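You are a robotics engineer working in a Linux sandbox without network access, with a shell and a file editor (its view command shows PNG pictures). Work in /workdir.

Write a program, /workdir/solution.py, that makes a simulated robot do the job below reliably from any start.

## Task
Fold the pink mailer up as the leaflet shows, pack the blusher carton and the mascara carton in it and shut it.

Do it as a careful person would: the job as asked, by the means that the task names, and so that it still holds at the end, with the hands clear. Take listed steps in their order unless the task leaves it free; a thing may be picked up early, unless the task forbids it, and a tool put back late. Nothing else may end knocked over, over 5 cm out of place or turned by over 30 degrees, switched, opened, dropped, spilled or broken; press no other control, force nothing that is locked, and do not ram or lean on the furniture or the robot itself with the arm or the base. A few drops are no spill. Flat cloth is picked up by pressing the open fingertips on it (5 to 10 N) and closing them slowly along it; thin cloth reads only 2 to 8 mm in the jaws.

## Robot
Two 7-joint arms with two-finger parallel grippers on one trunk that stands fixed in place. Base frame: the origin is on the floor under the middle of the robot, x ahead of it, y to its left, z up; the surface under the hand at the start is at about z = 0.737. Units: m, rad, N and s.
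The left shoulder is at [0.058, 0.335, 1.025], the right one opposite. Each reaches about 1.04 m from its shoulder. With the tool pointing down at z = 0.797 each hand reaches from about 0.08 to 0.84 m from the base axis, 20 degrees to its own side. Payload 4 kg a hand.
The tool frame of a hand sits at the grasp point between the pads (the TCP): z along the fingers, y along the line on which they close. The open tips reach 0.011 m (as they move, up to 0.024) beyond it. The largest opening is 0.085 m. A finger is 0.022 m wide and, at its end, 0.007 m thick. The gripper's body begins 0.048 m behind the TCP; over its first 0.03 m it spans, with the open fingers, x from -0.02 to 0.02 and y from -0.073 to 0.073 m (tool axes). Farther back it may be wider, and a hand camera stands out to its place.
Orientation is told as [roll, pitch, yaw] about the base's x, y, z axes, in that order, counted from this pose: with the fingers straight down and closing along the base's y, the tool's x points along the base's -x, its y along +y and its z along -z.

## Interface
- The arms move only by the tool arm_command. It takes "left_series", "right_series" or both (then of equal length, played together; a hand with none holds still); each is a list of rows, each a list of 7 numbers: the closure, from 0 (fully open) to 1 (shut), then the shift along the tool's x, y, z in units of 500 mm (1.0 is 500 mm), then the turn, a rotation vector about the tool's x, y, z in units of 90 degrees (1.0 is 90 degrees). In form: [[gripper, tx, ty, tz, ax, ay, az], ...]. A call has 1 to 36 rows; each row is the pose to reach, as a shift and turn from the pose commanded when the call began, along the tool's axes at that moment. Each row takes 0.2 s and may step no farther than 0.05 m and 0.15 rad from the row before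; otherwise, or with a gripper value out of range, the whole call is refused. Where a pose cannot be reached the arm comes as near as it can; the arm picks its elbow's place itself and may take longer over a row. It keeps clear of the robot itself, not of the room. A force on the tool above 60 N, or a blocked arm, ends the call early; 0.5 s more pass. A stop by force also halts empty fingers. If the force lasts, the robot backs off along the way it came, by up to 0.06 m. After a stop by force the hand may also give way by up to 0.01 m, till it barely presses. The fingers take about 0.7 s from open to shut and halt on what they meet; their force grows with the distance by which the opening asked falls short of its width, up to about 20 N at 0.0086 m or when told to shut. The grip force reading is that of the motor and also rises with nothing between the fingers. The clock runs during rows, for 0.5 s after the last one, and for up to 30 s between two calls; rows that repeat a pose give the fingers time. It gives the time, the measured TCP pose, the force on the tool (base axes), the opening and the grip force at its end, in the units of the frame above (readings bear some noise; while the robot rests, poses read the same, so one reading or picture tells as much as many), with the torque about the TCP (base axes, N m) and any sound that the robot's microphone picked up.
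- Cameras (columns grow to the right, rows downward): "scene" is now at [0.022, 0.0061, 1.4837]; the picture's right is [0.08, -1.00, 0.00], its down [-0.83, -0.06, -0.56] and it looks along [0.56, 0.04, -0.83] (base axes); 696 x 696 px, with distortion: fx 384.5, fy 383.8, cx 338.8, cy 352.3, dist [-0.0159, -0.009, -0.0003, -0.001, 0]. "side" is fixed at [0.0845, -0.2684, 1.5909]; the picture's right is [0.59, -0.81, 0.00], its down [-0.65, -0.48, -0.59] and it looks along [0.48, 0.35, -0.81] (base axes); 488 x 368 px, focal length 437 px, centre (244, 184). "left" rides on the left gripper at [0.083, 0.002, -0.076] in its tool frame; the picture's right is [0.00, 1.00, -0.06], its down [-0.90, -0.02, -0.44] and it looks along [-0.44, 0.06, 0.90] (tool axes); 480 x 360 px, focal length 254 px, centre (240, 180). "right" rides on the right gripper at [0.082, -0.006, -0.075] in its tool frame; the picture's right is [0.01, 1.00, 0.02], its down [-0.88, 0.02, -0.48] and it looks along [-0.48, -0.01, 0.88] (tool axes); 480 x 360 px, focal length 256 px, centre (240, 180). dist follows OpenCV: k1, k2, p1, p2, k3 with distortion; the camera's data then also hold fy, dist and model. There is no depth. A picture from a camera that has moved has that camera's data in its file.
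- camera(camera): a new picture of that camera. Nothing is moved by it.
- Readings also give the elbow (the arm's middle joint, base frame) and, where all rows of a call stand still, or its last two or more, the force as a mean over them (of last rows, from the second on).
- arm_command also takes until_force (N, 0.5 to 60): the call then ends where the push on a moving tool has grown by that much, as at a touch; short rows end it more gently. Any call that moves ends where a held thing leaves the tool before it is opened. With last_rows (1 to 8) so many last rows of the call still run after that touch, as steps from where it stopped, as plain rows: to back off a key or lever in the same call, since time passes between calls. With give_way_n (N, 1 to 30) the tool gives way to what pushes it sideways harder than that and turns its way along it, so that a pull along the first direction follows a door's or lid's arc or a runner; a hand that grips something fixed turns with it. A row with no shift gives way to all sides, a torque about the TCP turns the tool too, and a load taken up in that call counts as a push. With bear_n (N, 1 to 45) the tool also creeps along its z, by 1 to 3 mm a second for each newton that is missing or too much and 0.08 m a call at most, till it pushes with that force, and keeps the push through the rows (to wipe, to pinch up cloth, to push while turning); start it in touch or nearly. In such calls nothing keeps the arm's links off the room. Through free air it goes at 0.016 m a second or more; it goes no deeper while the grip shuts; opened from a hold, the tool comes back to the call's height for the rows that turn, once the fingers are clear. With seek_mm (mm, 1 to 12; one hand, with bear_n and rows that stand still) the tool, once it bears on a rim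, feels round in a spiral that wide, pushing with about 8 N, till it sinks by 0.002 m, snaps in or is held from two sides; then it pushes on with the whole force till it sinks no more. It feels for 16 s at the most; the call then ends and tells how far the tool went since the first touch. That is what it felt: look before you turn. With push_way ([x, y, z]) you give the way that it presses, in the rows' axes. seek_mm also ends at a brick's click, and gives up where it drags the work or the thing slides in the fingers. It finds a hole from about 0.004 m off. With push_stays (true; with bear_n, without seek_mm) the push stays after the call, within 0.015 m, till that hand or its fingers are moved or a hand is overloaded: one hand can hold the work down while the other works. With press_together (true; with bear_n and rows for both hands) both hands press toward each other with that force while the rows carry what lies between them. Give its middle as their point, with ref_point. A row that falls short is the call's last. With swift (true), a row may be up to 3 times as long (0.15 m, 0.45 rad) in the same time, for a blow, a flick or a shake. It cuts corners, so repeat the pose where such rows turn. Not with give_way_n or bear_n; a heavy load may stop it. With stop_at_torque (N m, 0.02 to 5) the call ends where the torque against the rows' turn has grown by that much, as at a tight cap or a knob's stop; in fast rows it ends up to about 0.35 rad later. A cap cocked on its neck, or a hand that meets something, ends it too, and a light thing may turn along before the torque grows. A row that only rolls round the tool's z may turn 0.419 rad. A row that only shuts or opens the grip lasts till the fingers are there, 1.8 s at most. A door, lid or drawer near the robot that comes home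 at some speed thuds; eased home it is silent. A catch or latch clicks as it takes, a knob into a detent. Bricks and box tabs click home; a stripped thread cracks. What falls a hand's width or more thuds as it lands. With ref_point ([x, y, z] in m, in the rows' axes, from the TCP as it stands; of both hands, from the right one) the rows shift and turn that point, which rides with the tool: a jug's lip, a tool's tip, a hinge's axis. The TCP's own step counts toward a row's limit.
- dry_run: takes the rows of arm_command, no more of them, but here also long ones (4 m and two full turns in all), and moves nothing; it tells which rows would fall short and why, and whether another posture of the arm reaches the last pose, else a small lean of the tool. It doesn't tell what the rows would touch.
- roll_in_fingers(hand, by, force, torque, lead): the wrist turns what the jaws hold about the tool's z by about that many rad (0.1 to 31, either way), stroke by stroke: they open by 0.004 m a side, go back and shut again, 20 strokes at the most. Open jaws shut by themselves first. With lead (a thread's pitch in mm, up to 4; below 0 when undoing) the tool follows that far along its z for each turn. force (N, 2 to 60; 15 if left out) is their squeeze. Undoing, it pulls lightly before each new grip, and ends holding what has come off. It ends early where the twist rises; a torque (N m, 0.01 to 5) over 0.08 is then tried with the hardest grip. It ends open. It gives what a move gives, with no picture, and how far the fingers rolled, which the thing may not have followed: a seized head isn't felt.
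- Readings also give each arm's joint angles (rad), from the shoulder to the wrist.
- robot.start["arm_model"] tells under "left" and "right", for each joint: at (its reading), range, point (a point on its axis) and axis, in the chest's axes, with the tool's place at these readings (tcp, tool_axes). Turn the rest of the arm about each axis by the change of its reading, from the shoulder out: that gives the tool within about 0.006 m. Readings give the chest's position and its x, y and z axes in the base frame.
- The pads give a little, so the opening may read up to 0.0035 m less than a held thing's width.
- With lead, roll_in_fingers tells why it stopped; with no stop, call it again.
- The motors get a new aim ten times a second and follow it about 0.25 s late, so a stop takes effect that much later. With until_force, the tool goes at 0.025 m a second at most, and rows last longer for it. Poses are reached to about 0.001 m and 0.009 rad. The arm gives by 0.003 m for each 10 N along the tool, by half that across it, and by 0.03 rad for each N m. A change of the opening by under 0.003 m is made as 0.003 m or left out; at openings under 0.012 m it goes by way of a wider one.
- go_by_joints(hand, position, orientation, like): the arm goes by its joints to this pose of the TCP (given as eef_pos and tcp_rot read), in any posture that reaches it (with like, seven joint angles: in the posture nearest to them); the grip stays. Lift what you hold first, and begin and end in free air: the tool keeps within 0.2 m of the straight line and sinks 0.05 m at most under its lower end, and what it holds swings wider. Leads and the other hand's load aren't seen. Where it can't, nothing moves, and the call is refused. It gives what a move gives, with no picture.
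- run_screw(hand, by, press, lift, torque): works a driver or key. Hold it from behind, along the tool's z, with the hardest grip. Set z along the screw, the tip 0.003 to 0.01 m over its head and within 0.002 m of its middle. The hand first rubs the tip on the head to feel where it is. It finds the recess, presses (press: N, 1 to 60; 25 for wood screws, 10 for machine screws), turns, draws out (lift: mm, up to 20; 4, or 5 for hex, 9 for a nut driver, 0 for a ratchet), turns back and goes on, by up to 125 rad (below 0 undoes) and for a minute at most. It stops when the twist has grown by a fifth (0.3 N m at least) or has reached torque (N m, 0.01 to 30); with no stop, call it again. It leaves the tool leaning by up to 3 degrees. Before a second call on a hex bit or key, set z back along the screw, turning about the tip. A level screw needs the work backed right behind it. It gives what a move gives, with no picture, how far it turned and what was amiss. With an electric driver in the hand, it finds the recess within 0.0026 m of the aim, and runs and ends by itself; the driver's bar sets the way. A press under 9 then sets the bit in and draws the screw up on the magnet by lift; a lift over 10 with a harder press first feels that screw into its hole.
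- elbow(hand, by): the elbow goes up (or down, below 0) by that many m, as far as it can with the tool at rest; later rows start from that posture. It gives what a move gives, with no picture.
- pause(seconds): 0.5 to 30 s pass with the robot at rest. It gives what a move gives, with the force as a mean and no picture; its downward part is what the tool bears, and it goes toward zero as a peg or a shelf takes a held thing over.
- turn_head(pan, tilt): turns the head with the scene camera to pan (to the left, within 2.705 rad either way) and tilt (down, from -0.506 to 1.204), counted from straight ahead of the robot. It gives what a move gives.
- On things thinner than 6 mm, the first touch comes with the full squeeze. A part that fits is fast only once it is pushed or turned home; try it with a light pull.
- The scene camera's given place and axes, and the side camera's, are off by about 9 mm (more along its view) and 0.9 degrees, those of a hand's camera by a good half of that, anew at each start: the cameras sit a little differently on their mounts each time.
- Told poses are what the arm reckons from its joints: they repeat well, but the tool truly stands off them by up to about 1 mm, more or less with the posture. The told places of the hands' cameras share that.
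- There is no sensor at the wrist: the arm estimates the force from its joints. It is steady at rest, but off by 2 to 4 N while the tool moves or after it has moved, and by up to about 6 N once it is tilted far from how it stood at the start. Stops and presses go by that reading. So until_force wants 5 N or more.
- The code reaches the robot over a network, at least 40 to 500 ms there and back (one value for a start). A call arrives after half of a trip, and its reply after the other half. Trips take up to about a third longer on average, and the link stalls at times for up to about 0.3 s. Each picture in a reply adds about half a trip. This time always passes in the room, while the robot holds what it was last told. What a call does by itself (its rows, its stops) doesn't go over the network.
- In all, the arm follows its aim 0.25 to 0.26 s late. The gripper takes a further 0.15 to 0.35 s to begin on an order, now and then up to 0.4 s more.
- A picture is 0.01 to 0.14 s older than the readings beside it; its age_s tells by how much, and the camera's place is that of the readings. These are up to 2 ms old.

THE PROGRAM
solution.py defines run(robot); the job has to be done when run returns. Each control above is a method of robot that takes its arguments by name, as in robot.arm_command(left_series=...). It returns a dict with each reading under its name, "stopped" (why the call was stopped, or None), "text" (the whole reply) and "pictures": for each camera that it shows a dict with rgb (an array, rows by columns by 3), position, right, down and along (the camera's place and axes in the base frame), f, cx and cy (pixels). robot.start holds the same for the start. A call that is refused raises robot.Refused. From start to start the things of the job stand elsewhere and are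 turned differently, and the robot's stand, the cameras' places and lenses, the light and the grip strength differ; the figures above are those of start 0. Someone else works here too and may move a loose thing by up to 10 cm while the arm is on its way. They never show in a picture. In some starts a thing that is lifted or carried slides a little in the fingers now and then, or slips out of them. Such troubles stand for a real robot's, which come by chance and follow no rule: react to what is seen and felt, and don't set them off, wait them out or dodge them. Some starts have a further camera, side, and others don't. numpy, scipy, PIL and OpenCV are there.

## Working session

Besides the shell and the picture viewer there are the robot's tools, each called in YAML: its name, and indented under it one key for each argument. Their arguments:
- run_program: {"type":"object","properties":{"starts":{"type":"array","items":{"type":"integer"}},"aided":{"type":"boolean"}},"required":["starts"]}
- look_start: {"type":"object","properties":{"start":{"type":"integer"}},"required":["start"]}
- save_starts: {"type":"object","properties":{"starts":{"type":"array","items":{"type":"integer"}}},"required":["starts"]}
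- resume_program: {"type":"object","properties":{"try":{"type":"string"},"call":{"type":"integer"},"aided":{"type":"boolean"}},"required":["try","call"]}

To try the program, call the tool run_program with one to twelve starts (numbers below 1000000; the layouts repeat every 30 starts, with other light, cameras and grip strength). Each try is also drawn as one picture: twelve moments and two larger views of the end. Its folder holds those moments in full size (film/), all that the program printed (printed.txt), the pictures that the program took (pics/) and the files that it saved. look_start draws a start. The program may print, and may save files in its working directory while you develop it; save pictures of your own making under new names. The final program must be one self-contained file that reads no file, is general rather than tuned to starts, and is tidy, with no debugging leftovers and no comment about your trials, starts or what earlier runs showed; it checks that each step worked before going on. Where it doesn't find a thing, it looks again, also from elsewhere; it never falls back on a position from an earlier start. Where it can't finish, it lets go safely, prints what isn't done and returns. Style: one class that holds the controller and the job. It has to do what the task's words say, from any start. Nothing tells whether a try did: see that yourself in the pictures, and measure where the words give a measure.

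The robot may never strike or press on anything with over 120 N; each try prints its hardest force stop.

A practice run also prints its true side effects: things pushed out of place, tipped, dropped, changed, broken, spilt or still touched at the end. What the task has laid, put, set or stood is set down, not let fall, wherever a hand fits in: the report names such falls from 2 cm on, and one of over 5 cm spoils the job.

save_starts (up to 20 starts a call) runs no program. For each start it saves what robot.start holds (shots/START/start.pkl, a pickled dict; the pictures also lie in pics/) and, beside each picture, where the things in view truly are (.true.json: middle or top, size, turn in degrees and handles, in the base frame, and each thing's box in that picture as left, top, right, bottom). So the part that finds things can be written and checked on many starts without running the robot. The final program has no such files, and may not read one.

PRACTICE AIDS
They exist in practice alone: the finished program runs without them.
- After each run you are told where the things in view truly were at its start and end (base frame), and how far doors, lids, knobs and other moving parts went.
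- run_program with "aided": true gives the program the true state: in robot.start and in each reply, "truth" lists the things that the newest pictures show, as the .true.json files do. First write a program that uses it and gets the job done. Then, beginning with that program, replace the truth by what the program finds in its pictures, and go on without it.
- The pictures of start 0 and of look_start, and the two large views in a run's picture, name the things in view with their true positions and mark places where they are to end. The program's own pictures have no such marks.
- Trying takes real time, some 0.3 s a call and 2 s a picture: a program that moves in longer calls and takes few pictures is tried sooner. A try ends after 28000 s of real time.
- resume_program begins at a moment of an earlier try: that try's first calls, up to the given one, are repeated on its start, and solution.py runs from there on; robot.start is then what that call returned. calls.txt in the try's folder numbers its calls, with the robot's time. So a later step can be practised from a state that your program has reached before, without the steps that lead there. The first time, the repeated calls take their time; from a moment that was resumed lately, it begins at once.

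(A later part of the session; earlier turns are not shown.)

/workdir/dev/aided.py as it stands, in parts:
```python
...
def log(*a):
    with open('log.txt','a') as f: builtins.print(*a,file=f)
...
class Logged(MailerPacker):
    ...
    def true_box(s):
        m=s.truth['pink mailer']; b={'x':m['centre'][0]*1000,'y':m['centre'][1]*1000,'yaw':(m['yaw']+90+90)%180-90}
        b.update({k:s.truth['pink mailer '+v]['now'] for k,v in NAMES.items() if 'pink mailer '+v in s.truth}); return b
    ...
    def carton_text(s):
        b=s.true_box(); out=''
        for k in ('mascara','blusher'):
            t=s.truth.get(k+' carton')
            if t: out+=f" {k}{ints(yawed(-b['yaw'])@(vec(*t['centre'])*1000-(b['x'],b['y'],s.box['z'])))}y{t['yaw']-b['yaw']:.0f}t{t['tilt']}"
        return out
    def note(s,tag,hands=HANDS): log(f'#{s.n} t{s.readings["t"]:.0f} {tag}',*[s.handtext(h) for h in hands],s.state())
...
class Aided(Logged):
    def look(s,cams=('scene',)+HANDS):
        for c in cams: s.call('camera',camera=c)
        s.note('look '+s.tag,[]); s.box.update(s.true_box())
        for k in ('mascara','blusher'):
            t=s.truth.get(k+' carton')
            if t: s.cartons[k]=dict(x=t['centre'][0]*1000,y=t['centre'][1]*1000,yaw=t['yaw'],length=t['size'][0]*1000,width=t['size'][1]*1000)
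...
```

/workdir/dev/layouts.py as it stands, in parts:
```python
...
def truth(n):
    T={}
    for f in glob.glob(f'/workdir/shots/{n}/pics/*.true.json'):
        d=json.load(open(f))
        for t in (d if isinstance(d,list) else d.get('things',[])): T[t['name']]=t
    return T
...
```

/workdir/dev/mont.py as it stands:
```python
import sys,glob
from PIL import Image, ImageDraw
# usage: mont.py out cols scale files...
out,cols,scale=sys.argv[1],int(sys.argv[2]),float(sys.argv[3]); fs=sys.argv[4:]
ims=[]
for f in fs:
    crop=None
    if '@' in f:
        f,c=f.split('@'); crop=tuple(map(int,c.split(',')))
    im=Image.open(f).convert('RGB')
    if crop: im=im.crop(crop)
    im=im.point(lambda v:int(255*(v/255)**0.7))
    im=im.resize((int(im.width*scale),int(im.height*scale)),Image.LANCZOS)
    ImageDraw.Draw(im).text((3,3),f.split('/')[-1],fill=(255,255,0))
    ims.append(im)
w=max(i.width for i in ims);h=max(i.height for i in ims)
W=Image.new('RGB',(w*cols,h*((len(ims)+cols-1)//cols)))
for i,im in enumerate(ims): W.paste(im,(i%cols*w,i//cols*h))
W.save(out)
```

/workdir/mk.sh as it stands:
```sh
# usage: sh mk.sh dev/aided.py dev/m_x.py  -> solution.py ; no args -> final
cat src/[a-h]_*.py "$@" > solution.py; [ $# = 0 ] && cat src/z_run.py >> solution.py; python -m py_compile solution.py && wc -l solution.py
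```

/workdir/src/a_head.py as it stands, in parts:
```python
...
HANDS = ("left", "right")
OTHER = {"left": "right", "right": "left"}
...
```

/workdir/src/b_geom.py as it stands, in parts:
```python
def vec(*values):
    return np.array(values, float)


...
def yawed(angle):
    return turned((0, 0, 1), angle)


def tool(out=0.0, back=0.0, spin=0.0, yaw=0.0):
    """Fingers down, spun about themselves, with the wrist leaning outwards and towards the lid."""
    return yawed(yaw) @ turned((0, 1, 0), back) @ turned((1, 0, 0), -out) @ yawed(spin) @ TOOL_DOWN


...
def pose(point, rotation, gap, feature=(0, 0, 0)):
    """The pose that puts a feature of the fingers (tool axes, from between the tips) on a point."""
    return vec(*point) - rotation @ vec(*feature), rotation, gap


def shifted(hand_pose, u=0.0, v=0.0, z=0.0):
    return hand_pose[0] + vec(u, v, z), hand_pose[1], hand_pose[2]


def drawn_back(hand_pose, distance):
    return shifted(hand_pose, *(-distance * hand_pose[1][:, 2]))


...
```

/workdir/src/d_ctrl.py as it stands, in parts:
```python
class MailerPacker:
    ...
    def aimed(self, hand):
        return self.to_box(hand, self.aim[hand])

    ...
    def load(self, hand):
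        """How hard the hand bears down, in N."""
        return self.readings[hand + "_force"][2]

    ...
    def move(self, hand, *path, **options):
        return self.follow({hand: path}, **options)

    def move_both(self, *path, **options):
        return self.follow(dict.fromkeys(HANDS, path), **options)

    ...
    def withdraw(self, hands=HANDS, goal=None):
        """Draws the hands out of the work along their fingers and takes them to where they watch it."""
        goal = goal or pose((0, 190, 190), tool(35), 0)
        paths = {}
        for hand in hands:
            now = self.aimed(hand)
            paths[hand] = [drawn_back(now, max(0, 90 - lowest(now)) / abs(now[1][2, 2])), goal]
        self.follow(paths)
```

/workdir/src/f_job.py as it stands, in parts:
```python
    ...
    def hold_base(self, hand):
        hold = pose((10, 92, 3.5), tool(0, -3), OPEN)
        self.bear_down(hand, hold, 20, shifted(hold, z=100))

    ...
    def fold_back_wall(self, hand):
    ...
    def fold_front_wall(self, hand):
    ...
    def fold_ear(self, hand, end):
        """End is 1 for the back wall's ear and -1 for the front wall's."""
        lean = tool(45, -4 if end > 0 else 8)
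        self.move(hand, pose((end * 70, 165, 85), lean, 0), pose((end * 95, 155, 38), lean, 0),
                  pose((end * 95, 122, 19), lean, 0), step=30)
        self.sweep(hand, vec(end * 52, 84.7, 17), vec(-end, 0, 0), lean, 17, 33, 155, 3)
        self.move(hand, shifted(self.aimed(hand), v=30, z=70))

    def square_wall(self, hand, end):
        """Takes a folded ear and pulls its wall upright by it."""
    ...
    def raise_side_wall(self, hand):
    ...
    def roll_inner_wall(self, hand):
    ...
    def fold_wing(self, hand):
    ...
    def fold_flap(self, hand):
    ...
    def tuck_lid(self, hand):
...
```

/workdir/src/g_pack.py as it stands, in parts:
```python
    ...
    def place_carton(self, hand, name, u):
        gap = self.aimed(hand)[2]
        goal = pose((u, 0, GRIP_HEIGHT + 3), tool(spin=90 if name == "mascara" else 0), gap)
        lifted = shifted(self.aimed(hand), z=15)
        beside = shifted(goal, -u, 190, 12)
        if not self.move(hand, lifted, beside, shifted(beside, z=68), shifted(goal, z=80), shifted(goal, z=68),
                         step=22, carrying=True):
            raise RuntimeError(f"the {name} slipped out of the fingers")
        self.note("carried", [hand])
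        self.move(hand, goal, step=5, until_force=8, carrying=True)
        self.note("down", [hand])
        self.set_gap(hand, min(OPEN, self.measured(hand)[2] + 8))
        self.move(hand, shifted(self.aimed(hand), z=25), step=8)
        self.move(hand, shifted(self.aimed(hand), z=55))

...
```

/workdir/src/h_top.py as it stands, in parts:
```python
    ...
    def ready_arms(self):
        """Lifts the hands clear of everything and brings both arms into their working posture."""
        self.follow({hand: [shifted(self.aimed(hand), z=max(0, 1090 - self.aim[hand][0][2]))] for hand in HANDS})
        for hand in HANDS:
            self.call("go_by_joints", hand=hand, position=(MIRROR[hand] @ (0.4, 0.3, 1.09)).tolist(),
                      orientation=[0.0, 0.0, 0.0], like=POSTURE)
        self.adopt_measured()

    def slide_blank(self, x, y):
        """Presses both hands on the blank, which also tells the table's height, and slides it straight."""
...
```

```bash
cd /workdir && sed -n 7,22p runs/032*/trace.txt | cut -c1-150; tail -14 runs/032*/trace.txt | cut -c1-170; cd runs/032*/pics; python ../../../dev/mont.py ../../../v/a.png 4 1 187_scene.png@140,140,620,500 188_left.png 189_right.png 191_left.png 203_left.png 208_left.png 215_right.png 227_right.png 229_scene.png@140,140,620,500 230_left.png 243_scene.png@140,140,620,500 244_left.png
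```

```text
#12 t361 mascara L[88 389 8] g26.8/0 f[-1 1 0] R[1 190 189] g0.0/29 f[2 0 2]  |off [0 0 0]
#13 t362 mascara L[88 389 7] g23.9/1 f[-0 -0 1] R[1 190 189] g0.0/29 f[2 0 2]  |off [0 0 0]
#14 t364 mascara L[87 389 7] g23.9/8 f[-0 -0 1] R[1 190 189] g0.0/29 f[2 0 2]  |off [0 0 0]
#15 t372 mascara L[0 -0 77] g23.9/8 f[-0 -1 0] R[1 191 189] g0.0/29 f[2 -0 1]  |off [2 -30 -4]
#16 t374 mascara L[0 0 40] g23.6/8 f[1 -0 2] R[1 190 189] g0.0/29 f[2 -0 1]  |off [2 -29 -4]
#17 t376 mascara L[0 0 41] g31.2/0 f[0 -0 1] R[1 190 189] g0.0/29 f[2 -0 1]  |off [2 -29 -4]
#18 t377 mascara L[0 1 66] g31.2/0 f[0 -1 -1] R[1 190 189] g0.0/29 f[2 -0 1]  |off [2 -29 -4]
#19 t378 mascara L[1 0 121] g31.2/0 f[-0 -1 -1] R[1 190 189] g0.0/29 f[2 -0 1]  |off [2 -29 -4]
#21 t383 mascara L[-28 -0 37] g50.0/0 f[1 -2 0] R[9 161 189] g0.0/28 f[2 -0 1] lFE=89 |off [0 0 0]
#22 t385 mascara L[-28 0 7] g50.0/0 f[0 -1 -0] R[9 161 189] g0.0/29 f[2 -0 1]  |off [0 0 -1]
#23 t387 mascara L[11 1 7] g50.0/0 f[-1 0 0] R[9 161 189] g0.0/28 f[2 -0 1]  |off [0 0 -1]
#24 t389 mascara L[3 1 92] g50.0/0 f[0 0 0] R[9 161 189] g0.0/29 f[2 -0 1]  |off [0 0 -1]
#26 t391 mascara L[-0 192 189] g0.0/26 f[-1 -2 -3] R[0 191 190] g0.0/29 f[1 -1 3] rFE=89 |off [0 0 0]
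#30 t395 blusher L[-0 192 188] g0.0/25 f[-1 -3 -3] R[219 232 60] g85.0/0 f[2 -2 3]  |off [0 0 0]
#32 t396 blusher L[-0 192 189] g0.0/25 f[-1 -3 -3] R[219 232 35] g85.0/0 f[1 -0 3]  |off [0 0 0]
#33 t398 blusher L[-0 192 189] g0.0/26 f[-1 -3 -3] R[219 232 10] g85.0/0 f[0 -1 1]  |off [0 0 0]
#39 t414 blusher L[-0 192 189] g0.0/26 f[-2 -4 -2] R[-11 0 13] g82.1/0 f[1 -1 2]  |off [0 0 0]
#40 t415 blusher L[-0 192 188] g0.0/25 f[-2 -4 -2] R[-11 0 38] g82.1/0 f[-0 -2 2]  |off [0 0 0]
#41 t416 blusher L[-0 192 188] g0.0/25 f[-2 -4 -2] R[-11 0 93] g82.1/0 f[0 -1 -1]  |off [0 0 0]
#43 t419 blusher L[-0 191 188] g0.0/25 f[-1 -4 -2] R[-1 191 190] g0.0/28 f[1 0 1]  |off [0 0 0]
#47 t422 tuck L[-25 98 69] g29.6/0 f[2 -3 -0] R[-1 190 190] g0.0/30 f[2 1 2]  |off [0 0 0]
#48 t424 tuck L[-24 98 55] g31.5/7 f[-6 2 23] R[-1 190 190] g0.0/28 f[2 1 2] lT=94 lI=85 |off [0 0 0]
#49 t428 tuck L[-24 98 55] g31.5/6 f[-5 1 23] R[151 -8 189] g61.6/0 f[1 -0 2]  |off [0 0 0]
#50 t434 tuck L[-23 98 55] g31.5/7 f[-5 1 23] R[-11 -8 76] g62.3/2 f[-4 2 4] LID=69 T=112 |off [2 -1 1]
#51 t436 tuck L[-24 97 55] g31.5/7 f[-5 1 23] R[-63 -8 74] g61.9/0 f[2 -1 2] LID=84 T=95 |off [0 -1 0]
#52 t438 tuck L[0 191 190] g0.0/29 f[-0 -2 -4] R[-63 -8 74] g61.6/0 f[1 0 2]  |off [-1 9 0]
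#53 t440 tuck L[0 191 190] g0.0/29 f[-1 -2 -4] R[-61 -8 63] g62.9/3 f[1 -0 11] LID=92 T=88 |off [-1 9 0]
#54 t445 tuck L[0 191 190] g0.0/29 f[-1 -2 -4] R[-61 -8 63] g62.9/3 f[1 -0 10]  |off [-1 9 0]
#55 t446 tuck L[0 191 190] g0.0/29 f[-1 -2 -4] R[-63 -7 80] g61.6/0 f[1 -1 1]  |off [-1 9 0]
#56 t450 tuck L[0 191 190] g0.0/29 f[-0 -4 -2] R[0 191 190] g0.0/29 f[3 1 2]  |off [-1 9 0]
```

View /workdir/v/a.png

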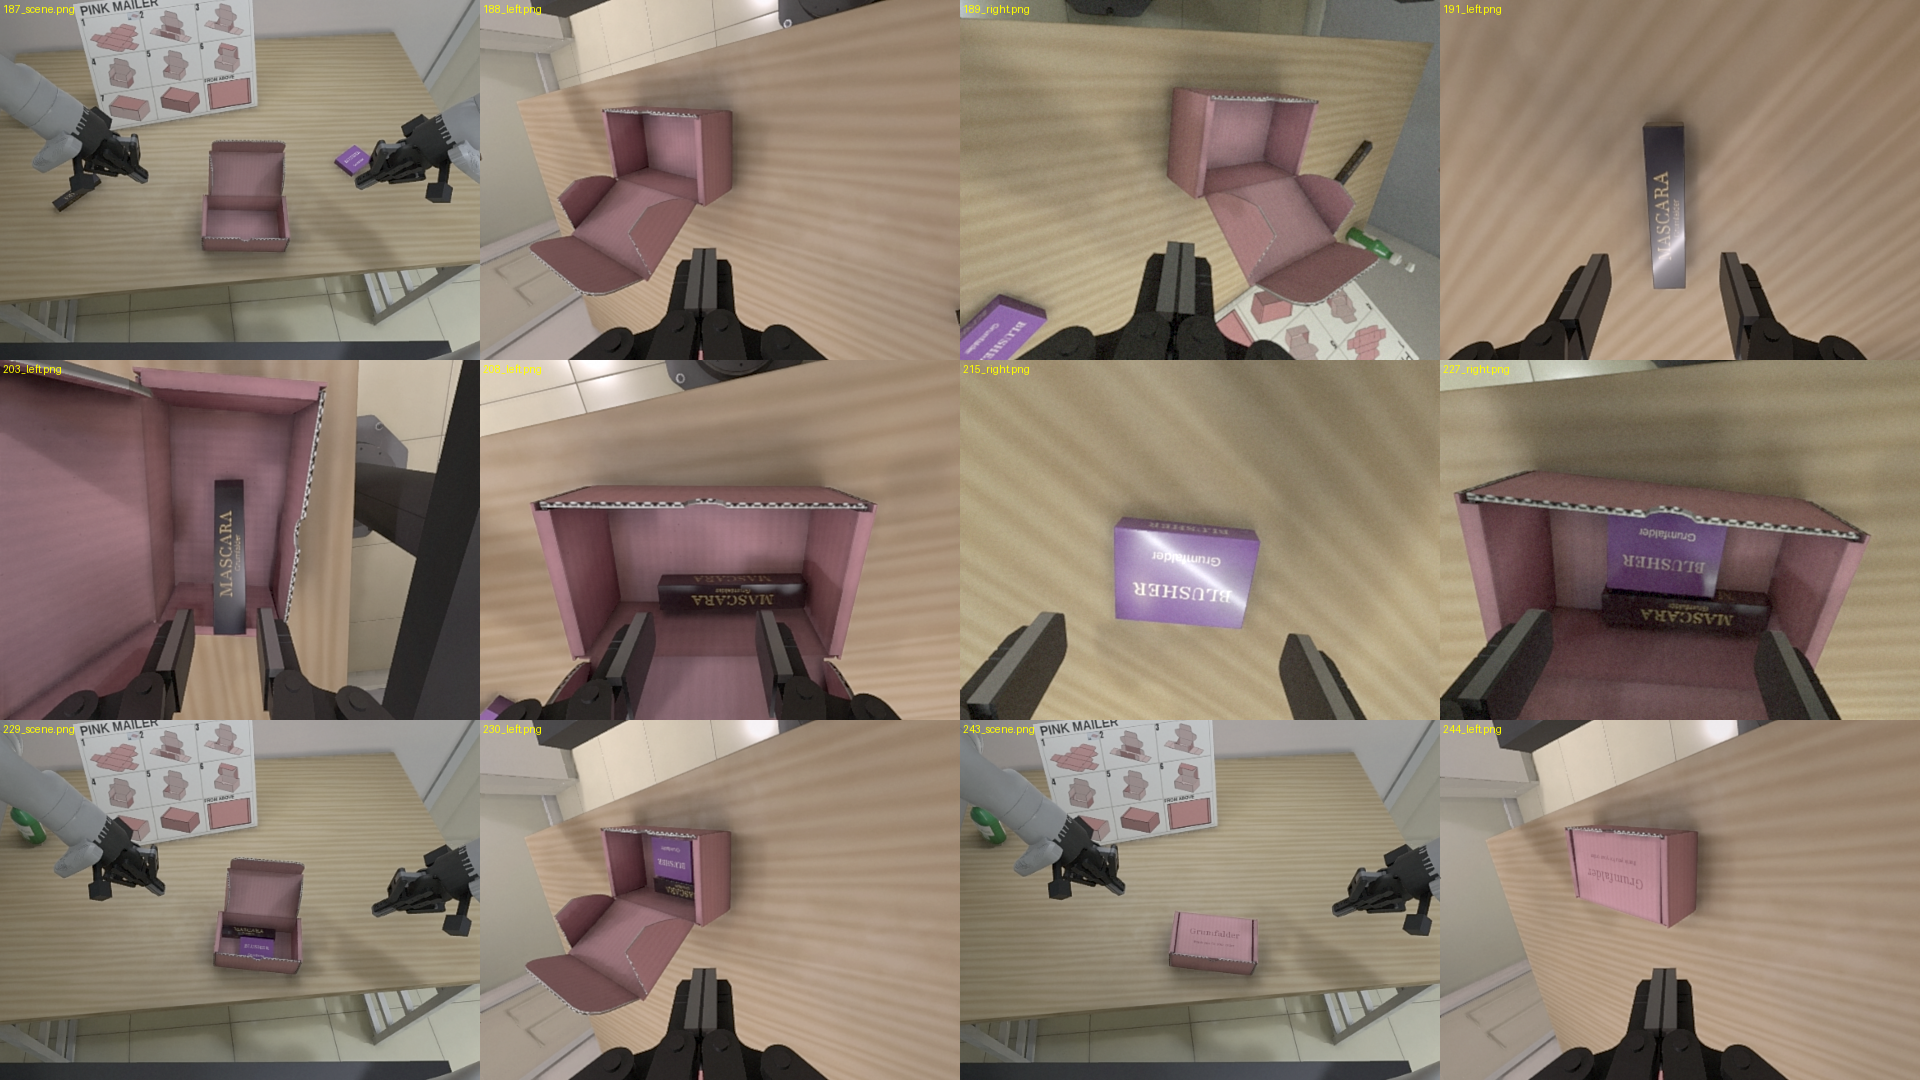

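```bash
cd /workdir && python - <<'EOF'
p='/workdir/src/g_pack.py'; s=open(p).read()
s=s.replace('''        beside = shifted(goal, -u, 190, 12)
        if not self.move(hand, lifted, beside, shifted(beside, z=68), shifted(goal, z=80), shifted(goal, z=68),
                         step=22, carrying=True):''','''        beside = shifted(goal, -30 - u, 195, 12)
        if not self.move(hand, lifted, beside, shifted(beside, z=66), shifted(goal, -30 - u, 0, 78), shifted(goal, z=72),
                         step=22, carrying=True):''')
open(p,'w').write(s)
p='/workdir/src/d_ctrl.py'; s=open(p).read()
s=s.replace('''            now = self.aimed(hand)
            paths[hand] = [drawn_back(''','''            now = shifted(self.aimed(hand), z=max(0, self.load(hand) - 4) / 2)
            paths[hand] = [now, drawn_back(''')
open(p,'w').write(s)
EOF
cat > dev/m_full.py <<'EOF'
def steps(c):
    near='left' if c.box['y']>0 else 'right'; far=OTHER[near]
    def ears(h): c.hold_base(OTHER[h]); c.fold_ear(h,-1); c.fold_ear(h,1)
    def square(h):
        c.hold_base(OTHER[h])
        for end,k in ((1,'back'),(-1,'front')):
            if c.box[k]<85: c.square_wall(h,end); c.note('sq',[])
    def side(h,hold): hold(OTHER[h]); c.raise_side_wall(h); c.note('raised',[]); c.roll_inner_wall(h)
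    def out():
        if c.box['x']<380: c.slide_blank(390,c.box['y'])
    return [('back',lambda:c.fold_back_wall(near)),('out',out),('front',lambda:c.fold_front_wall(far)),('ears1',lambda:ears(near)),('ears2',lambda:ears(far)),
      ('square',lambda:square(near)),('side1',lambda:side(far,c.hold_base)),('side2',lambda:side(near,c.hold_side_wall)),
      ('wing1',lambda:c.fold_wing(near)),('wing2',lambda:c.fold_wing(far)),('flap',lambda:c.fold_flap(near)),('pack',c.pack),('tuck',lambda:c.tuck_lid(near))]
def main(c):
    if FROM is None:
        c.box['z']=c.truth['pink mailer']['foot_top_z'][0]*1000; c.box.update(c.true_box())
        c.tag='ready'; c.ready_arms(); c.look(); log([c.readings[h+'_joint angles'] for h in HANDS])
        for i,view in enumerate((pose((0,130,200),tool(),0),pose((40,200,170),tool(30,0,90),0),pose((0,190,190),tool(35),0))):
            c.tag=f'view{i}'; c.move_both(view); c.look()
        c.tag='slide'; mid=vec(c.box['x'],c.box['y'],0)+yawed(c.box['yaw'])@(50,0,0); z=c.box['z']
        y=np.clip(np.clip(mid[1],-50,50),c.cartons['blusher']['y']+215,c.cartons['mascara']['y']-215)
        c.slide_blank(min(mid[0]-50,520),y); log('dz',c.box['z']-z); c.withdraw(); c.look()
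    else:
        c.look(['scene']); c.box['z']=Z; c.withdraw(); c.look()
    go=FROM is None
    for name,f in steps(c):
        go=go or name==FROM
        if go: c.tag=name; n=c.n; f()
        if go and c.n>n and name!='pack': c.withdraw(); c.look()
        if name==TO: break
    log(c.carton_text(),'clicks',c.clicks)
EOF
echo "FROM=None;TO=None" > dev/cfg.py; sh mk.sh dev/aided.py dev/m_full.py dev/cfg.py
```

```text
667 solution.py
```

run_program:
  starts: [2,8,13,16]
  aided: true

```text
start 2: the program ran to its end; ended at 33 s after 16 calls; force stops 0; side effects: none; picture: runs/033_start2/film.png
truly, at the start (base frame, m): pink mailer middle [0.543, 0.098, 0.737], turned -121.0 degrees; blusher carton middle [0.704, -0.27, 0.744], turned -108.0 degrees; pink mailer inside top [0.546, 0.096, 0.738], turned -121.0 degrees; mascara carton middle [0.751, 0.316, 0.744], turned 76.0 degrees; pink mailer left front ear middle [0.528, 0.232, 0.737], turned to -0.0 degrees (shut 90.0, open 0.0); pink mailer front wall middle [0.472, 0.14, 0.737], turned to 0.0 degrees (shut 90.0, open 0.0); soap dispenser middle [0.559, -0.408, 0.818], turned 14.0 degrees; pink mailer left outer wall middle [0.604, 0.201, 0.737], turned to -0.0 degrees (shut 90.0, open 0.0); pink mailer left wall top middle [0.622, 0.231, 0.737], turned to -0.0 degrees (shut 90.0, open 0.0); pink mailer left inner wall middle [0.639, 0.26, 0.737], turned to -0.0 degrees (shut 90.0, open 0.0); pink mailer right front ear middle [0.418, 0.047, 0.737], turned to -0.0 degrees (shut 90.0, open 0.0); pink mailer left back ear middle [0.668, 0.149, 0.737], turned to 0.0 degrees (shut 90.0, open 0.0); pink mailer back wall middle [0.614, 0.055, 0.737], turned to -0.0 degrees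 (shut 90.0, open 0.0); pink mailer right outer wall middle [0.481, -0.005, 0.737], turned to -0.0 degrees (shut 90.0, open 0.0)
truly, at the end (base frame, m): pink mailer middle [0.543, 0.098, 0.737], turned -121.0 degrees; blusher carton middle [0.704, -0.27, 0.744], turned -108.0 degrees; pink mailer inside top [0.546, 0.096, 0.738], turned -121.0 degrees; mascara carton middle [0.751, 0.316, 0.744], turned 76.0 degrees; pink mailer left inner wall middle [0.639, 0.26, 0.737], turned to -0.0 degrees (shut 90.0, open 0.0); pink mailer right inner wall middle [0.446, -0.064, 0.737], turned to -0.0 degrees (shut 90.0, open 0.0); pink mailer left wall top middle [0.622, 0.231, 0.737], turned to -0.0 degrees (shut 90.0, open 0.0); pink mailer right wall top middle [0.464, -0.035, 0.737], turned to -0.0 degrees (shut 90.0, open 0.0); pink mailer left outer wall middle [0.604, 0.201, 0.737], turned to -0.0 degrees (shut 90.0, open 0.0); pink mailer right outer wall middle [0.481, -0.005, 0.737], turned to -0.0 degrees (shut 90.0, open 0.0); pink mailer left back ear middle [0.668, 0.149, 0.737], turned to 0.0 degrees (shut 90.0, open 0.0); pink mailer left front ear middle [0.528, 0.232, 0.737], turned to -0.0 degrees (shut 90.0, open 0.0); pink mailer right back ear middle [0.558, -0.036, 0.737], turned to 0.0 degrees (shut 90.0, open 0.0); pink mailer right front ear middle [0.418, 0.047, 0.737], turned to -0.0 degrees (shut 90.0, open 0.0); pink mailer left lid wing middle [0.735, 0.1, 0.737], turned to 0.0 degrees (shut 90.0, open 0.0); pink mailer right lid wing middle [0.633, -0.072, 0.737], turned to 0.0 degrees (shut 90.0, open 0.0)
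truly, parts that move: pink mailer left front ear turns from 90 (shut) to 0 (open) degrees: -0 at the start, -0 to -0 on the way, -0 at the end; pink mailer front wall turns from 90 (shut) to 0 (open) degrees: 0 at the start, 0 to 0 on the way, 0 at the end; pink mailer left outer wall turns from 90 (shut) to 0 (open) degrees: -0 at the start, -0 to -0 on the way, -0 at the end; pink mailer left wall top turns from 90 (shut) to 0 (open) degrees: -0 at the start, -0 to -0 on the way, -0 at the end; pink mailer left inner wall turns from 90 (shut) to 0 (open) degrees: -0 at the start, -0 to -0 on the way, -0 at the end; pink mailer right front ear turns from 90 (shut) to 0 (open) degrees: -0 at the start, -0 to -0 on the way, -0 at the end; pink mailer left back ear turns from 90 (shut) to 0 (open) degrees: 0 at the start, 0 to 0 on the way, 0 at the end; pink mailer back wall turns from 90 (shut) to 0 (open) degrees: -0 at the start, -0 to -0 on the way, -0 at the end

start 8: the program ran to its end; ended at 157 s after 81 calls; force stops 0; side effects: mailer is still touched; mailer left side is still touched; picture: runs/033_start8/film.png
truly, at the start (base frame, m): pink mailer middle [0.331, -0.046, 0.737], turned -87.0 degrees; blusher carton middle [0.517, -0.373, 0.744], turned -76.0 degrees; pink mailer inside top [0.335, -0.046, 0.739], turned -87.0 degrees; mascara carton middle [0.483, 0.328, 0.745], turned 33.0 degrees; pink mailer right lid wing middle [0.5, -0.138, 0.737], turned to 0.0 degrees (shut 90.0, open 0.0); pink mailer right back ear middle [0.418, -0.15, 0.737], turned to 0.0 degrees (shut 90.0, open 0.0); pink mailer right inner wall middle [0.34, -0.235, 0.737], turned to -0.0 degrees (shut 90.0, open 0.0); pink mailer right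 wall top middle [0.339, -0.201, 0.737], turned to -0.0 degrees (shut 90.0, open 0.0); pink mailer right outer wall middle [0.337, -0.166, 0.737], turned to -0.0 degrees (shut 90.0, open 0.0); pink mailer left back ear middle [0.407, 0.065, 0.737], turned to 0.0 degrees (shut 90.0, open 0.0); pink mailer left lid wing middle [0.49, 0.062, 0.737], turned to 0.0 degrees (shut 90.0, open 0.0); pink mailer lid middle [0.495, -0.038, 0.737], turned to -0.0 degrees (shut 90.0, open 0.0); pink mailer back wall middle [0.414, -0.042, 0.737], turned to -0.0 degrees (shut 90.0, open 0.0); pink mailer left wall top middle [0.324, 0.108, 0.737], turned to -0.0 degrees (shut 90.0, open 0.0); pink mailer left inner wall middle [0.322, 0.142, 0.737], turned to -0.0 degrees (shut 90.0, open 0.0); pink mailer left outer wall middle [0.325, 0.074, 0.737], turned to -0.0 degrees (shut 90.0, open 0.0)
truly, at the end (base frame, m): pink mailer middle [0.401, -0.004, 0.737], turned -112.0 degrees; blusher carton middle [0.517, -0.373, 0.744], turned -76.0 degrees; pink mailer inside top [0.404, -0.006, 0.739], turned -112.0 degrees; mascara carton middle [0.483, 0.328, 0.745], turned 33.0 degrees; pink mailer left outer wall middle [0.445, 0.107, 0.737], turned to -0.0 degrees (shut 90.0, open 0.0); pink mailer left back ear middle [0.503, 0.07, 0.763], turned to -17.7 degrees (shut 90.0, open 0.0); pink mailer left wall top middle [0.458, 0.14, 0.737], turned to 0.2 degrees (shut 90.0, open 0.0); pink mailer left front ear middle [0.364, 0.126, 0.737], turned to 0.0 degrees (shut 90.0, open 0.0); pink mailer left inner wall middle [0.47, 0.171, 0.737], turned to -0.0 degrees (shut 90.0, open 0.0); pink mailer back wall middle [0.458, -0.027, 0.767], turned to 70.7 degrees (shut 90.0, open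 0.0); pink mailer left lid wing middle [0.528, 0.053, 0.84], turned to 0.0 degrees (shut 90.0, open 0.0); pink mailer front wall middle [0.324, 0.026, 0.737], turned to 0.6 degrees (shut 90.0, open 0.0); pink mailer right inner wall middle [0.331, -0.18, 0.738], turned to -0.0 degrees (shut 90.0, open 0.0); pink mailer right wall top middle [0.344, -0.148, 0.738], turned to 0.1 degrees (shut 90.0, open 0.0); pink mailer lid middle [0.491, -0.04, 0.84], turned to -11.1 degrees (shut 90.0, open 0.0); pink mailer right lid wing middle [0.455, -0.133, 0.839], turned to -1.5 degrees (shut 90.0, open 0.0)
truly, parts that move: pink mailer right lid wing turns from 90 (shut) to 0 (open) degrees: 0 at the start, -3.6 to 3.1 on the way, -1.5 at the end; pink mailer right back ear turns from 90 (shut) to 0 (open) degrees: 0 at the start, -49 to 0 on the way, -17.7 at the end; pink mailer right inner wall turns from 90 (shut) to 0 (open) degrees: -0 at the start, -0 to -0 on the way, -0 at the end; pink mailer right wall top turns from 90 (shut) to 0 (open) degrees: -0 at the start, -0 to 0.1 on the way, 0.1 at the end; pink mailer right outer wall turns from 90 (shut) to 0 (open) degrees: -0 at the start, -0 to 0.8 on the way, 0.7 at the end; pink mailer left back ear turns from 90 (shut) to 0 (open) degrees: 0 at the start, -49 to 0 on the way, -17.7 at the end; pink mailer left lid wing turns from 90 (shut) to 0 (open) degrees: 0 at the start, 0 to 0 on the way, 0 at the end; pink mailer lid turns from 90 (shut) to 0 (open) degrees: -0 at the start, -63.2 to 9.3 on the way, -11.1 at the end

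start 13: the program ran to its end; ended at 149 s after 70 calls; force stops 0; side effects: mailer is still touched; mailer left side is still touched; picture: runs/033_start13/film.png
truly, at the start (base frame, m): pink mailer middle [0.393, -0.061, 0.741], turned -108.0 degrees; blusher carton middle [0.636, -0.257, 0.748], turned -94.0 degrees; pink mailer inside top [0.397, -0.062, 0.742], turned -108.0 degrees; mascara carton middle [0.591, 0.303, 0.748], turned 84.0 degrees; pink mailer right lid wing middle [0.518, -0.206, 0.741], turned to 0.0 degrees (shut 90.0, open 0.0); pink mailer left inner wall middle [0.451, 0.119, 0.741], turned to -0.0 degrees (shut 90.0, open 0.0); pink mailer left wall top middle [0.441, 0.087, 0.741], turned to -0.0 degrees (shut 90.0, open 0.0); pink mailer right back ear middle [0.437, -0.188, 0.741], turned to 0.0 degrees (shut 90.0, open 0.0); pink mailer left outer wall middle [0.43, 0.054, 0.741], turned to -0.0 degrees (shut 90.0, open 0.0); pink mailer left back ear middle [0.504, 0.017, 0.741], turned to 0.0 degrees (shut 90.0, open 0.0); pink mailer tuck flap middle [0.623, -0.135, 0.741], turned to -0.0 degrees (shut 90.0, open 0.0); pink mailer lid middle [0.549, -0.111, 0.741], turned to -0.0 degrees (shut 90.0, open 0.0); pink mailer right inner wall middle [0.335, -0.24, 0.741], turned to -0.0 degrees (shut 90.0, open 0.0); pink mailer left lid wing middle [0.58, -0.016, 0.741], turned to 0.0 degrees (shut 90.0, open 0.0); pink mailer right wall top middle [0.345, -0.208, 0.741], turned to -0.0 degrees (shut 90.0, open 0.0); pink mailer left front ear middle [0.348, 0.067, 0.741], turned to -0.0 degrees (shut 90.0, open 0.0)
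truly, at the end (base frame, m): pink mailer middle [0.412, -0.026, 0.741], turned -108.0 degrees; blusher carton middle [0.636, -0.257, 0.748], turned -94.0 degrees; pink mailer inside top [0.416, -0.027, 0.742], turned -108.0 degrees; mascara carton middle [0.591, 0.303, 0.748], turned 84.0 degrees; pink mailer left outer wall middle [0.449, 0.088, 0.741], turned to -0.0 degrees (shut 90.0, open 0.0); pink mailer left back ear middle [0.505, 0.056, 0.769], turned to -13.4 degrees (shut 90.0, open 0.0); pink mailer left wall top middle [0.459, 0.121, 0.741], turned to 0.1 degrees (shut 90.0, open 0.0); pink mailer left front ear middle [0.367, 0.102, 0.742], turned to 0.0 degrees (shut 90.0, open 0.0); pink mailer left inner wall middle [0.47, 0.154, 0.741], turned to -0.0 degrees (shut 90.0, open 0.0); pink mailer back wall middle [0.468, -0.044, 0.772], turned to 76.8 degrees (shut 90.0, open 0.0); pink mailer left lid wing middle [0.526, 0.042, 0.847], turned to 0.0 degrees (shut 90.0, open 0.0); pink mailer right inner wall middle [0.353, -0.205, 0.741], turned to -0.0 degrees (shut 90.0, open 0.0); pink mailer front wall middle [0.333, 0.0, 0.742], turned to 1.0 degrees (shut 90.0, open 0.0); pink mailer right wall top middle [0.364, -0.173, 0.741], turned to 0.1 degrees (shut 90.0, open 0.0); pink mailer right outer wall middle [0.375, -0.14, 0.741], turned to 0.0 degrees (shut 90.0, open 0.0); pink mailer right front ear middle [0.301, -0.103, 0.742], turned to 0.0 degrees (shut 90.0, open 0.0)
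truly, parts that move: pink mailer right lid wing turns from 90 (shut) to 0 (open) degrees: 0 at the start, -3.1 to 3.3 on the way, -3.1 at the end; pink mailer left inner wall turns from 90 (shut) to 0 (open) degrees: -0 at the start, -0 to -0 on the way, -0 at the end; pink mailer left wall top turns from 90 (shut) to 0 (open) degrees: -0 at the start, -0 to 0.1 on the way, 0.1 at the end; pink mailer right back ear turns from 90 (shut) to 0 (open) degrees: 0 at the start, -27.9 to 0.1 on the way, -13.4 at the end; pink mailer left outer wall turns from 90 (shut) to 0 (open) degrees: -0 at the start, -0 to -0 on the way, -0 at the end; pink mailer left back ear turns from 90 (shut) to 0 (open) degrees: 0 at the start, -27.9 to 0 on the way, -13.4 at the end; pink mailer tuck flap turns from 90 (shut) to 0 (open) degrees: -0 at the start, -0 to -0 on the way, -0 at the end; pink mailer lid turns from 90 (shut) to 0 (open) degrees: -0 at the start, -57.2 to 5.9 on the way, -12.5 at the end

start 16: the program ran to its end; ended at 140 s after 66 calls; force stops 1, the hardest at 67 N; side effects: none; picture: runs/033_start16/film.png
truly, at the start (base frame, m): pink mailer middle [0.38, 0.098, 0.735], turned -59.0 degrees; blusher carton middle [0.58, -0.208, 0.743], turned -86.0 degrees; pink mailer inside top [0.383, 0.1, 0.737], turned -59.0 degrees; mascara carton middle [0.554, 0.386, 0.743], turned -63.0 degrees; pink mailer right inner wall middle [0.478, -0.064, 0.735], turned to -0.0 degrees (shut 90.0, open 0.0); pink mailer right wall top middle [0.46, -0.035, 0.735], turned to -0.0 degrees (shut 90.0, open 0.0); pink mailer right outer wall middle [0.442, -0.005, 0.735], turned to -0.0 degrees (shut 90.0, open 0.0); pink mailer right back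 ear middle [0.505, 0.048, 0.735], turned to 0.0 degrees (shut 90.0, open 0.0); pink mailer right front ear middle [0.366, -0.037, 0.735], turned to -0.0 degrees (shut 90.0, open 0.0); pink mailer left lid wing middle [0.469, 0.268, 0.735], turned to 0.0 degrees (shut 90.0, open 0.0); pink mailer right lid wing middle [0.572, 0.097, 0.735], turned to 0.0 degrees (shut 90.0, open 0.0); pink mailer tuck flap middle [0.587, 0.223, 0.735], turned to -0.0 degrees (shut 90.0, open 0.0); pink mailer lid middle [0.521, 0.183, 0.735], turned to -0.0 degrees (shut 90.0, open 0.0); pink mailer left back ear middle [0.394, 0.232, 0.735], turned to 0.0 degrees (shut 90.0, open 0.0); pink mailer back wall middle [0.451, 0.141, 0.735], turned to -0.0 degrees (shut 90.0, open 0.0); pink mailer front wall middle [0.309, 0.055, 0.735], turned to 0.0 degrees (shut 90.0, open 0.0)
truly, at the end (base frame, m): pink mailer middle [0.398, 0.038, 0.735], turned -78.0 degrees; blusher carton middle [0.58, -0.208, 0.743], turned -86.0 degrees; pink mailer inside top [0.402, 0.039, 0.737], turned -78.0 degrees; mascara carton middle [0.554, 0.386, 0.743], turned -63.0 degrees; pink mailer left back ear middle [0.437, 0.155, 0.764], turned to -20.3 degrees (shut 90.0, open 0.0); pink mailer back wall middle [0.452, 0.05, 0.767], turned to 82.4 degrees (shut 90.0, open 0.0); pink mailer left lid wing middle [0.451, 0.152, 0.845], turned to -0.8 degrees (shut 90.0, open 0.0); pink mailer left outer wall middle [0.372, 0.155, 0.735], turned to 0.0 degrees (shut 90.0, open 0.0); pink mailer front wall middle [0.317, 0.021, 0.736], turned to 0.7 degrees (shut 90.0, open 0.0); pink mailer lid middle [0.472, 0.054, 0.845], turned to -11.4 degrees (shut 90.0, open 0.0); pink mailer left wall top middle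 [0.365, 0.189, 0.735], turned to 0.1 degrees (shut 90.0, open 0.0); pink mailer left front ear middle [0.295, 0.126, 0.736], turned to 0.3 degrees (shut 90.0, open 0.0); pink mailer left inner wall middle [0.358, 0.223, 0.735], turned to -0.0 degrees (shut 90.0, open 0.0); pink mailer right front ear middle [0.341, -0.084, 0.736], turned to -0.0 degrees (shut 90.0, open 0.0); pink mailer tuck flap middle [0.497, 0.059, 0.918], turned to 0.0 degrees (shut 90.0, open 0.0); pink mailer right back ear middle [0.482, -0.052, 0.764], turned to -20.5 degrees (shut 90.0, open 0.0)
truly, parts that move: pink mailer right inner wall turns from 90 (shut) to 0 (open) degrees: -0 at the start, -0 to -0 on the way, -0 at the end; pink mailer right wall top turns from 90 (shut) to 0 (open) degrees: -0 at the start, -0 to 0.1 on the way, 0.1 at the end; pink mailer right outer wall turns from 90 (shut) to 0 (open) degrees: -0 at the start, -0 to -0 on the way, -0 at the end; pink mailer right back ear turns from 90 (shut) to 0 (open) degrees: 0 at the start, -42.4 to 0 on the way, -20.5 at the end; pink mailer right front ear turns from 90 (shut) to 0 (open) degrees: -0 at the start, -0 to -0 on the way, -0 at the end; pink mailer left lid wing turns from 90 (shut) to 0 (open) degrees: 0 at the start, -13.9 to 3.2 on the way, -0.8 at the end; pink mailer right lid wing turns from 90 (shut) to 0 (open) degrees: 0 at the start, 0 to 0 on the way, 0 at the end; pink mailer tuck flap turns from 90 (shut) to 0 (open) degrees: -0 at the start, -0 to -0 on the way, 0 at the end
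```

```bash
cd /workdir && cat > last.sh <<'EOF'
for d in $(ls -d runs/* | tail -${1:-1}); do echo $d; grep -v 'look.*  |off \[-\?[01] -\?[01] -\?0\]$' $d/log.txt; tail -5 $d/printed.txt; done; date
EOF
sh last.sh 4
```

```text
runs/033_start13
[[-0.967, 0.29, -1.351, 1.613, 0.279, 1.471, 2.74], [-1.011, 0.368, -1.501, 1.618, 0.37, 1.496, 2.628]]
#23 t24 pressed L[-3 120 3] g0.0/12 f[-1 2 16] R[-6 120 3] g0.0/12 f[-2 1 20]  |off [0 0 0]
#24 t26 slid L[2 118 3] g0.0/12 f[8 -2 13] R[-9 121 3] g0.0/12 f[-7 2 17]  |off [2 -5 -6]
dz -0.08578859419776563
#29 t30 look slide  |off [2 -5 -6]
#49 t91 look back B=86 LID=-8 lBE=-13 rBE=-13 |off [-1 0 0]
#66 t141 look front B=77 LID=-12 rW=-3 |off [20 21 -12]
   ! 69 ['right hand out of reach, approached as far as the arm can: row 5 (row 5: joint 4 at its end (1 is at the shoul']
FAILED ears1 a hand could not reach its pose
#69 t148 at L[12 92 3] g85.0/1 f[-4 4 19] R[-51 175 106] g0.0/16 f[1 -3 1]  |off [0 0 0]
runs/033_start16
[[-0.974, 0.286, -1.356, 1.616, 0.279, 1.466, 2.738], [-0.977, 0.281, -1.353, 1.616, 0.274, 1.464, 2.744]]
#23 t45 pressed L[-4 121 2] g0.0/30 f[1 1 20] R[-7 119 2] g0.0/30 f[-3 2 14]  |off [0 0 0]
#24 t49 slid L[-8 124 3] g0.0/30 f[-5 3 15] R[-2 117 3] g0.0/30 f[6 -3 12]  |off [3 7 6]
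dz -0.6862248443909493
#29 t52 look slide  |off [3 6 6]
#49 t116 look back B=88 LID=-8 lBE=-22 rBE=-22 |off [0 1 0]
#54 t124 pressed L[-5 121 3] g0.0/30 f[-1 2 21] R[-7 121 3] g0.0/30 f[-2 5 18]  |off [0 0 0]
#55 t126 slid L[-9 121 3] g0.0/30 f[-8 0 18] R[-6 119 3] g0.0/30 f[1 2 14]  |off [-5 1 3]
#60 t130 look out  |off [-5 0 3]
   ! 65 ['stopped in row 2 (left hand): the force on the tool passed its limit at 67 N (the readings are from after the ']
FAILED front stopped in row 2 (left hand): the force on the tool passed its limit at 67 N (the readings are from after the stop); the commanded pose is now the measured one
#65 t139 at L[29 39 37] g0.0/32 f[0 -0 0] R[-81 30 79] g85.0/0 f[-0 0 0] B=83 LID=-12 |off [13 -19 9]
runs/033_start2
[[-0.969, 0.286, -1.351, 1.614, 0.279, 1.47, 2.742], [-0.97, 0.302, -1.372, 1.613, 0.295, 1.477, 2.723]]
   ! 15 ['left hand out of reach, approached as far as the arm can: row 12 (row 12: joint 6, 7 at its end (1 is at the s']
FAILED view2 a hand could not reach its pose
#15 t32 at L[2 190 188] g0.0/25 f[-0 1 1] R[1 190 190] g0.0/25 f[-2 1 1]  |off [0 0 0]
runs/033_start8
[[-0.969, 0.29, -1.353, 1.613, 0.279, 1.471, 2.733], [-1.005, 0.356, -1.478, 1.618, 0.356, 1.492, 2.648]]
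#23 t22 pressed L[-5 121 2] g0.0/27 f[-2 1 18] R[-5 119 2] g0.0/27 f[-1 1 18]  |off [0 0 0]
#24 t24 slid L[-7 119 3] g0.0/27 f[-8 -3 16] R[-2 121 3] g0.0/27 f[4 2 14]  |off [1 -2 1]
dz -1.2360067182764851
#29 t28 look slide  |off [1 -2 1]
#49 t88 look back B=85 LID=-6 lBE=-27 rBE=-27 |off [-2 0 0]
#54 t95 pressed L[-4 121 3] g0.0/27 f[-1 4 21] R[-6 120 3] g0.0/27 f[-1 3 21]  |off [0 0 0]
#55 t98 slid L[-7 120 3] g0.0/27 f[-6 1 14] R[-7 119 3] g0.0/26 f[-6 0 14]  |off [-5 -1 0]
#60 t101 look out  |off [-5 -1 0]
#77 t150 look front B=64 LID=-13 lBE=-18 rBE=-18 |off [16 42 -22]
   ! 80 ['right hand out of reach, approached as far as the arm can: row 5 (row 5: joint 4 at its end (1 is at the shoul']
FAILED ears1 a hand could not reach its pose
#80 t157 at L[9 93 3] g85.0/1 f[-4 4 19] R[-23 184 120] g0.0/30 f[1 -1 1] B=71 |off [0 0 0]
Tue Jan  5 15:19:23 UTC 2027
```

```bash
cd /workdir && grep -h front runs/033_start16/trace.txt runs/033_start13/trace.txt| cut -c1-150 | head -9; ls runs/033_start16/pics/*png | tail -6; cd runs/033_start16/pics; python ../../../dev/mont.py ../../../v/a.png 3 1.3 $(ls *png | tail -3 | sed 's/scene.png/scene.png@100,140,580,500/')
```

```text
#61 t135 front L[26 64 85] g0.0/32 f[-0 -0 0] R[-81 30 79] g85.0/0 f[1 -0 2]  |off [0 0 0]
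#64 t138 front L[27 38 38] g0.0/32 f[-10 14 50] R[-82 31 79] g85.0/0 f[1 -1 2] B=100 LID=-35 lW=-14 |off [15 -21 14]
#65 t139 front L[29 39 37] g0.0/32 f[0 -0 0] R[-81 30 79] g85.0/0 f[-0 0 0] B=83 LID=-12 lW=-1 |off [13 -19 9]
#50 t96 front L[-79 31 79] g85.0/0 f[1 1 1] R[27 62 85] g0.0/16 f[-0 -2 1]  |off [0 0 0]
#53 t98 front L[-79 31 79] g85.0/0 f[1 0 0] R[26 32 19] g0.0/16 f[-2 -1 1] B=80 LID=-13 rW=-3 |off [20 21 -12]
#54 t100 front L[-79 31 79] g85.0/0 f[1 0 0] R[26 32 4] g0.0/16 f[-2 4 29] B=77 |off [20 21 -12]
#55 t102 front L[-78 31 16] g85.0/0 f[2 0 0] R[26 32 4] g0.0/16 f[-2 4 29]  |off [20 21 -12]
#56 t104 front L[-78 30 2] g85.0/2 f[-22 0 9] R[26 32 4] g0.0/16 f[-1 4 28]  |off [20 21 -12]
#57 t106 front L[-63 29 10] g85.0/0 f[4 -2 3] R[26 32 4] g0.0/16 f[-2 4 29]  |off [20 21 -12]
runs/033_start16/pics/071_scene.png
runs/033_start16/pics/072_left.png
runs/033_start16/pics/073_right.png
runs/033_start16/pics/075_left.png
runs/033_start16/pics/076_right.png
runs/033_start16/pics/080_scene.png
```

View /workdir/v/a.png

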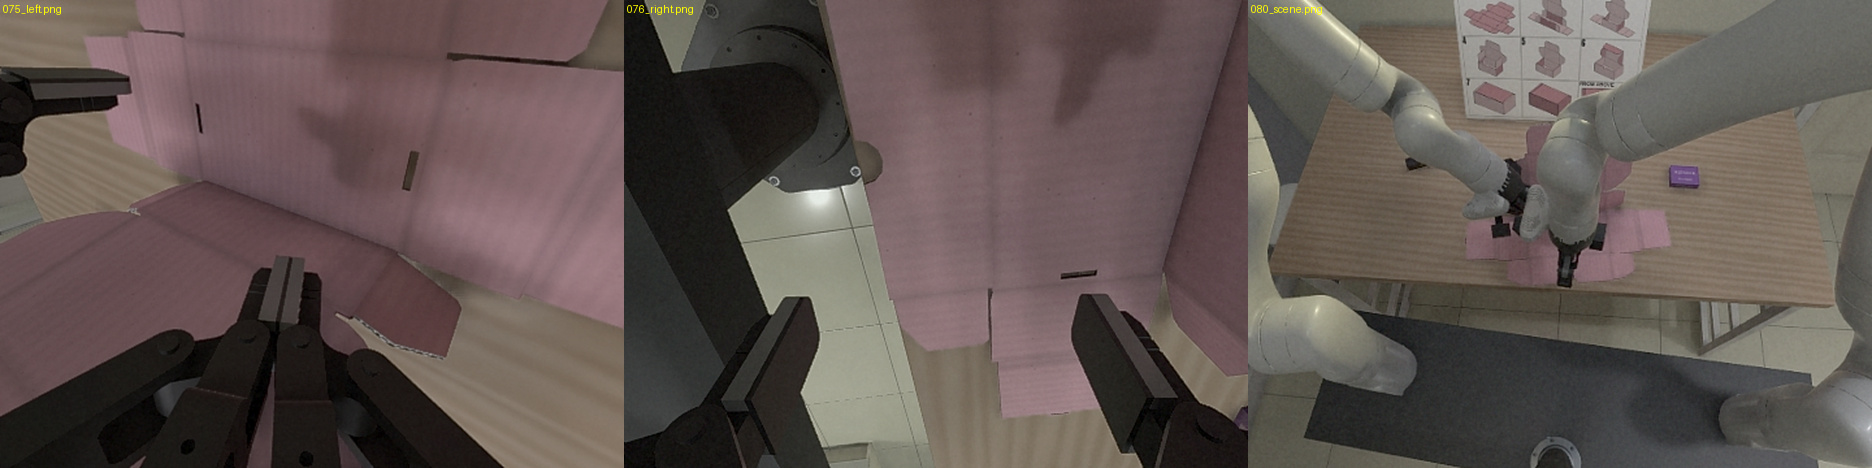

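```bash
cd /workdir && ls runs/033_start2/pics/*scene.png; python dev/mont.py v/a.png 2 4 runs/033_start16/pics/080_scene.png@320,230,520,390 $(ls runs/033_start2/pics/*scene.png | tail -2 | head -1)@140,150,400,330
```

```text
runs/033_start2/pics/000_scene.png
runs/033_start2/pics/005_scene.png
runs/033_start2/pics/009_scene.png
runs/033_start2/pics/013_scene.png
runs/033_start2/pics/017_scene.png
```

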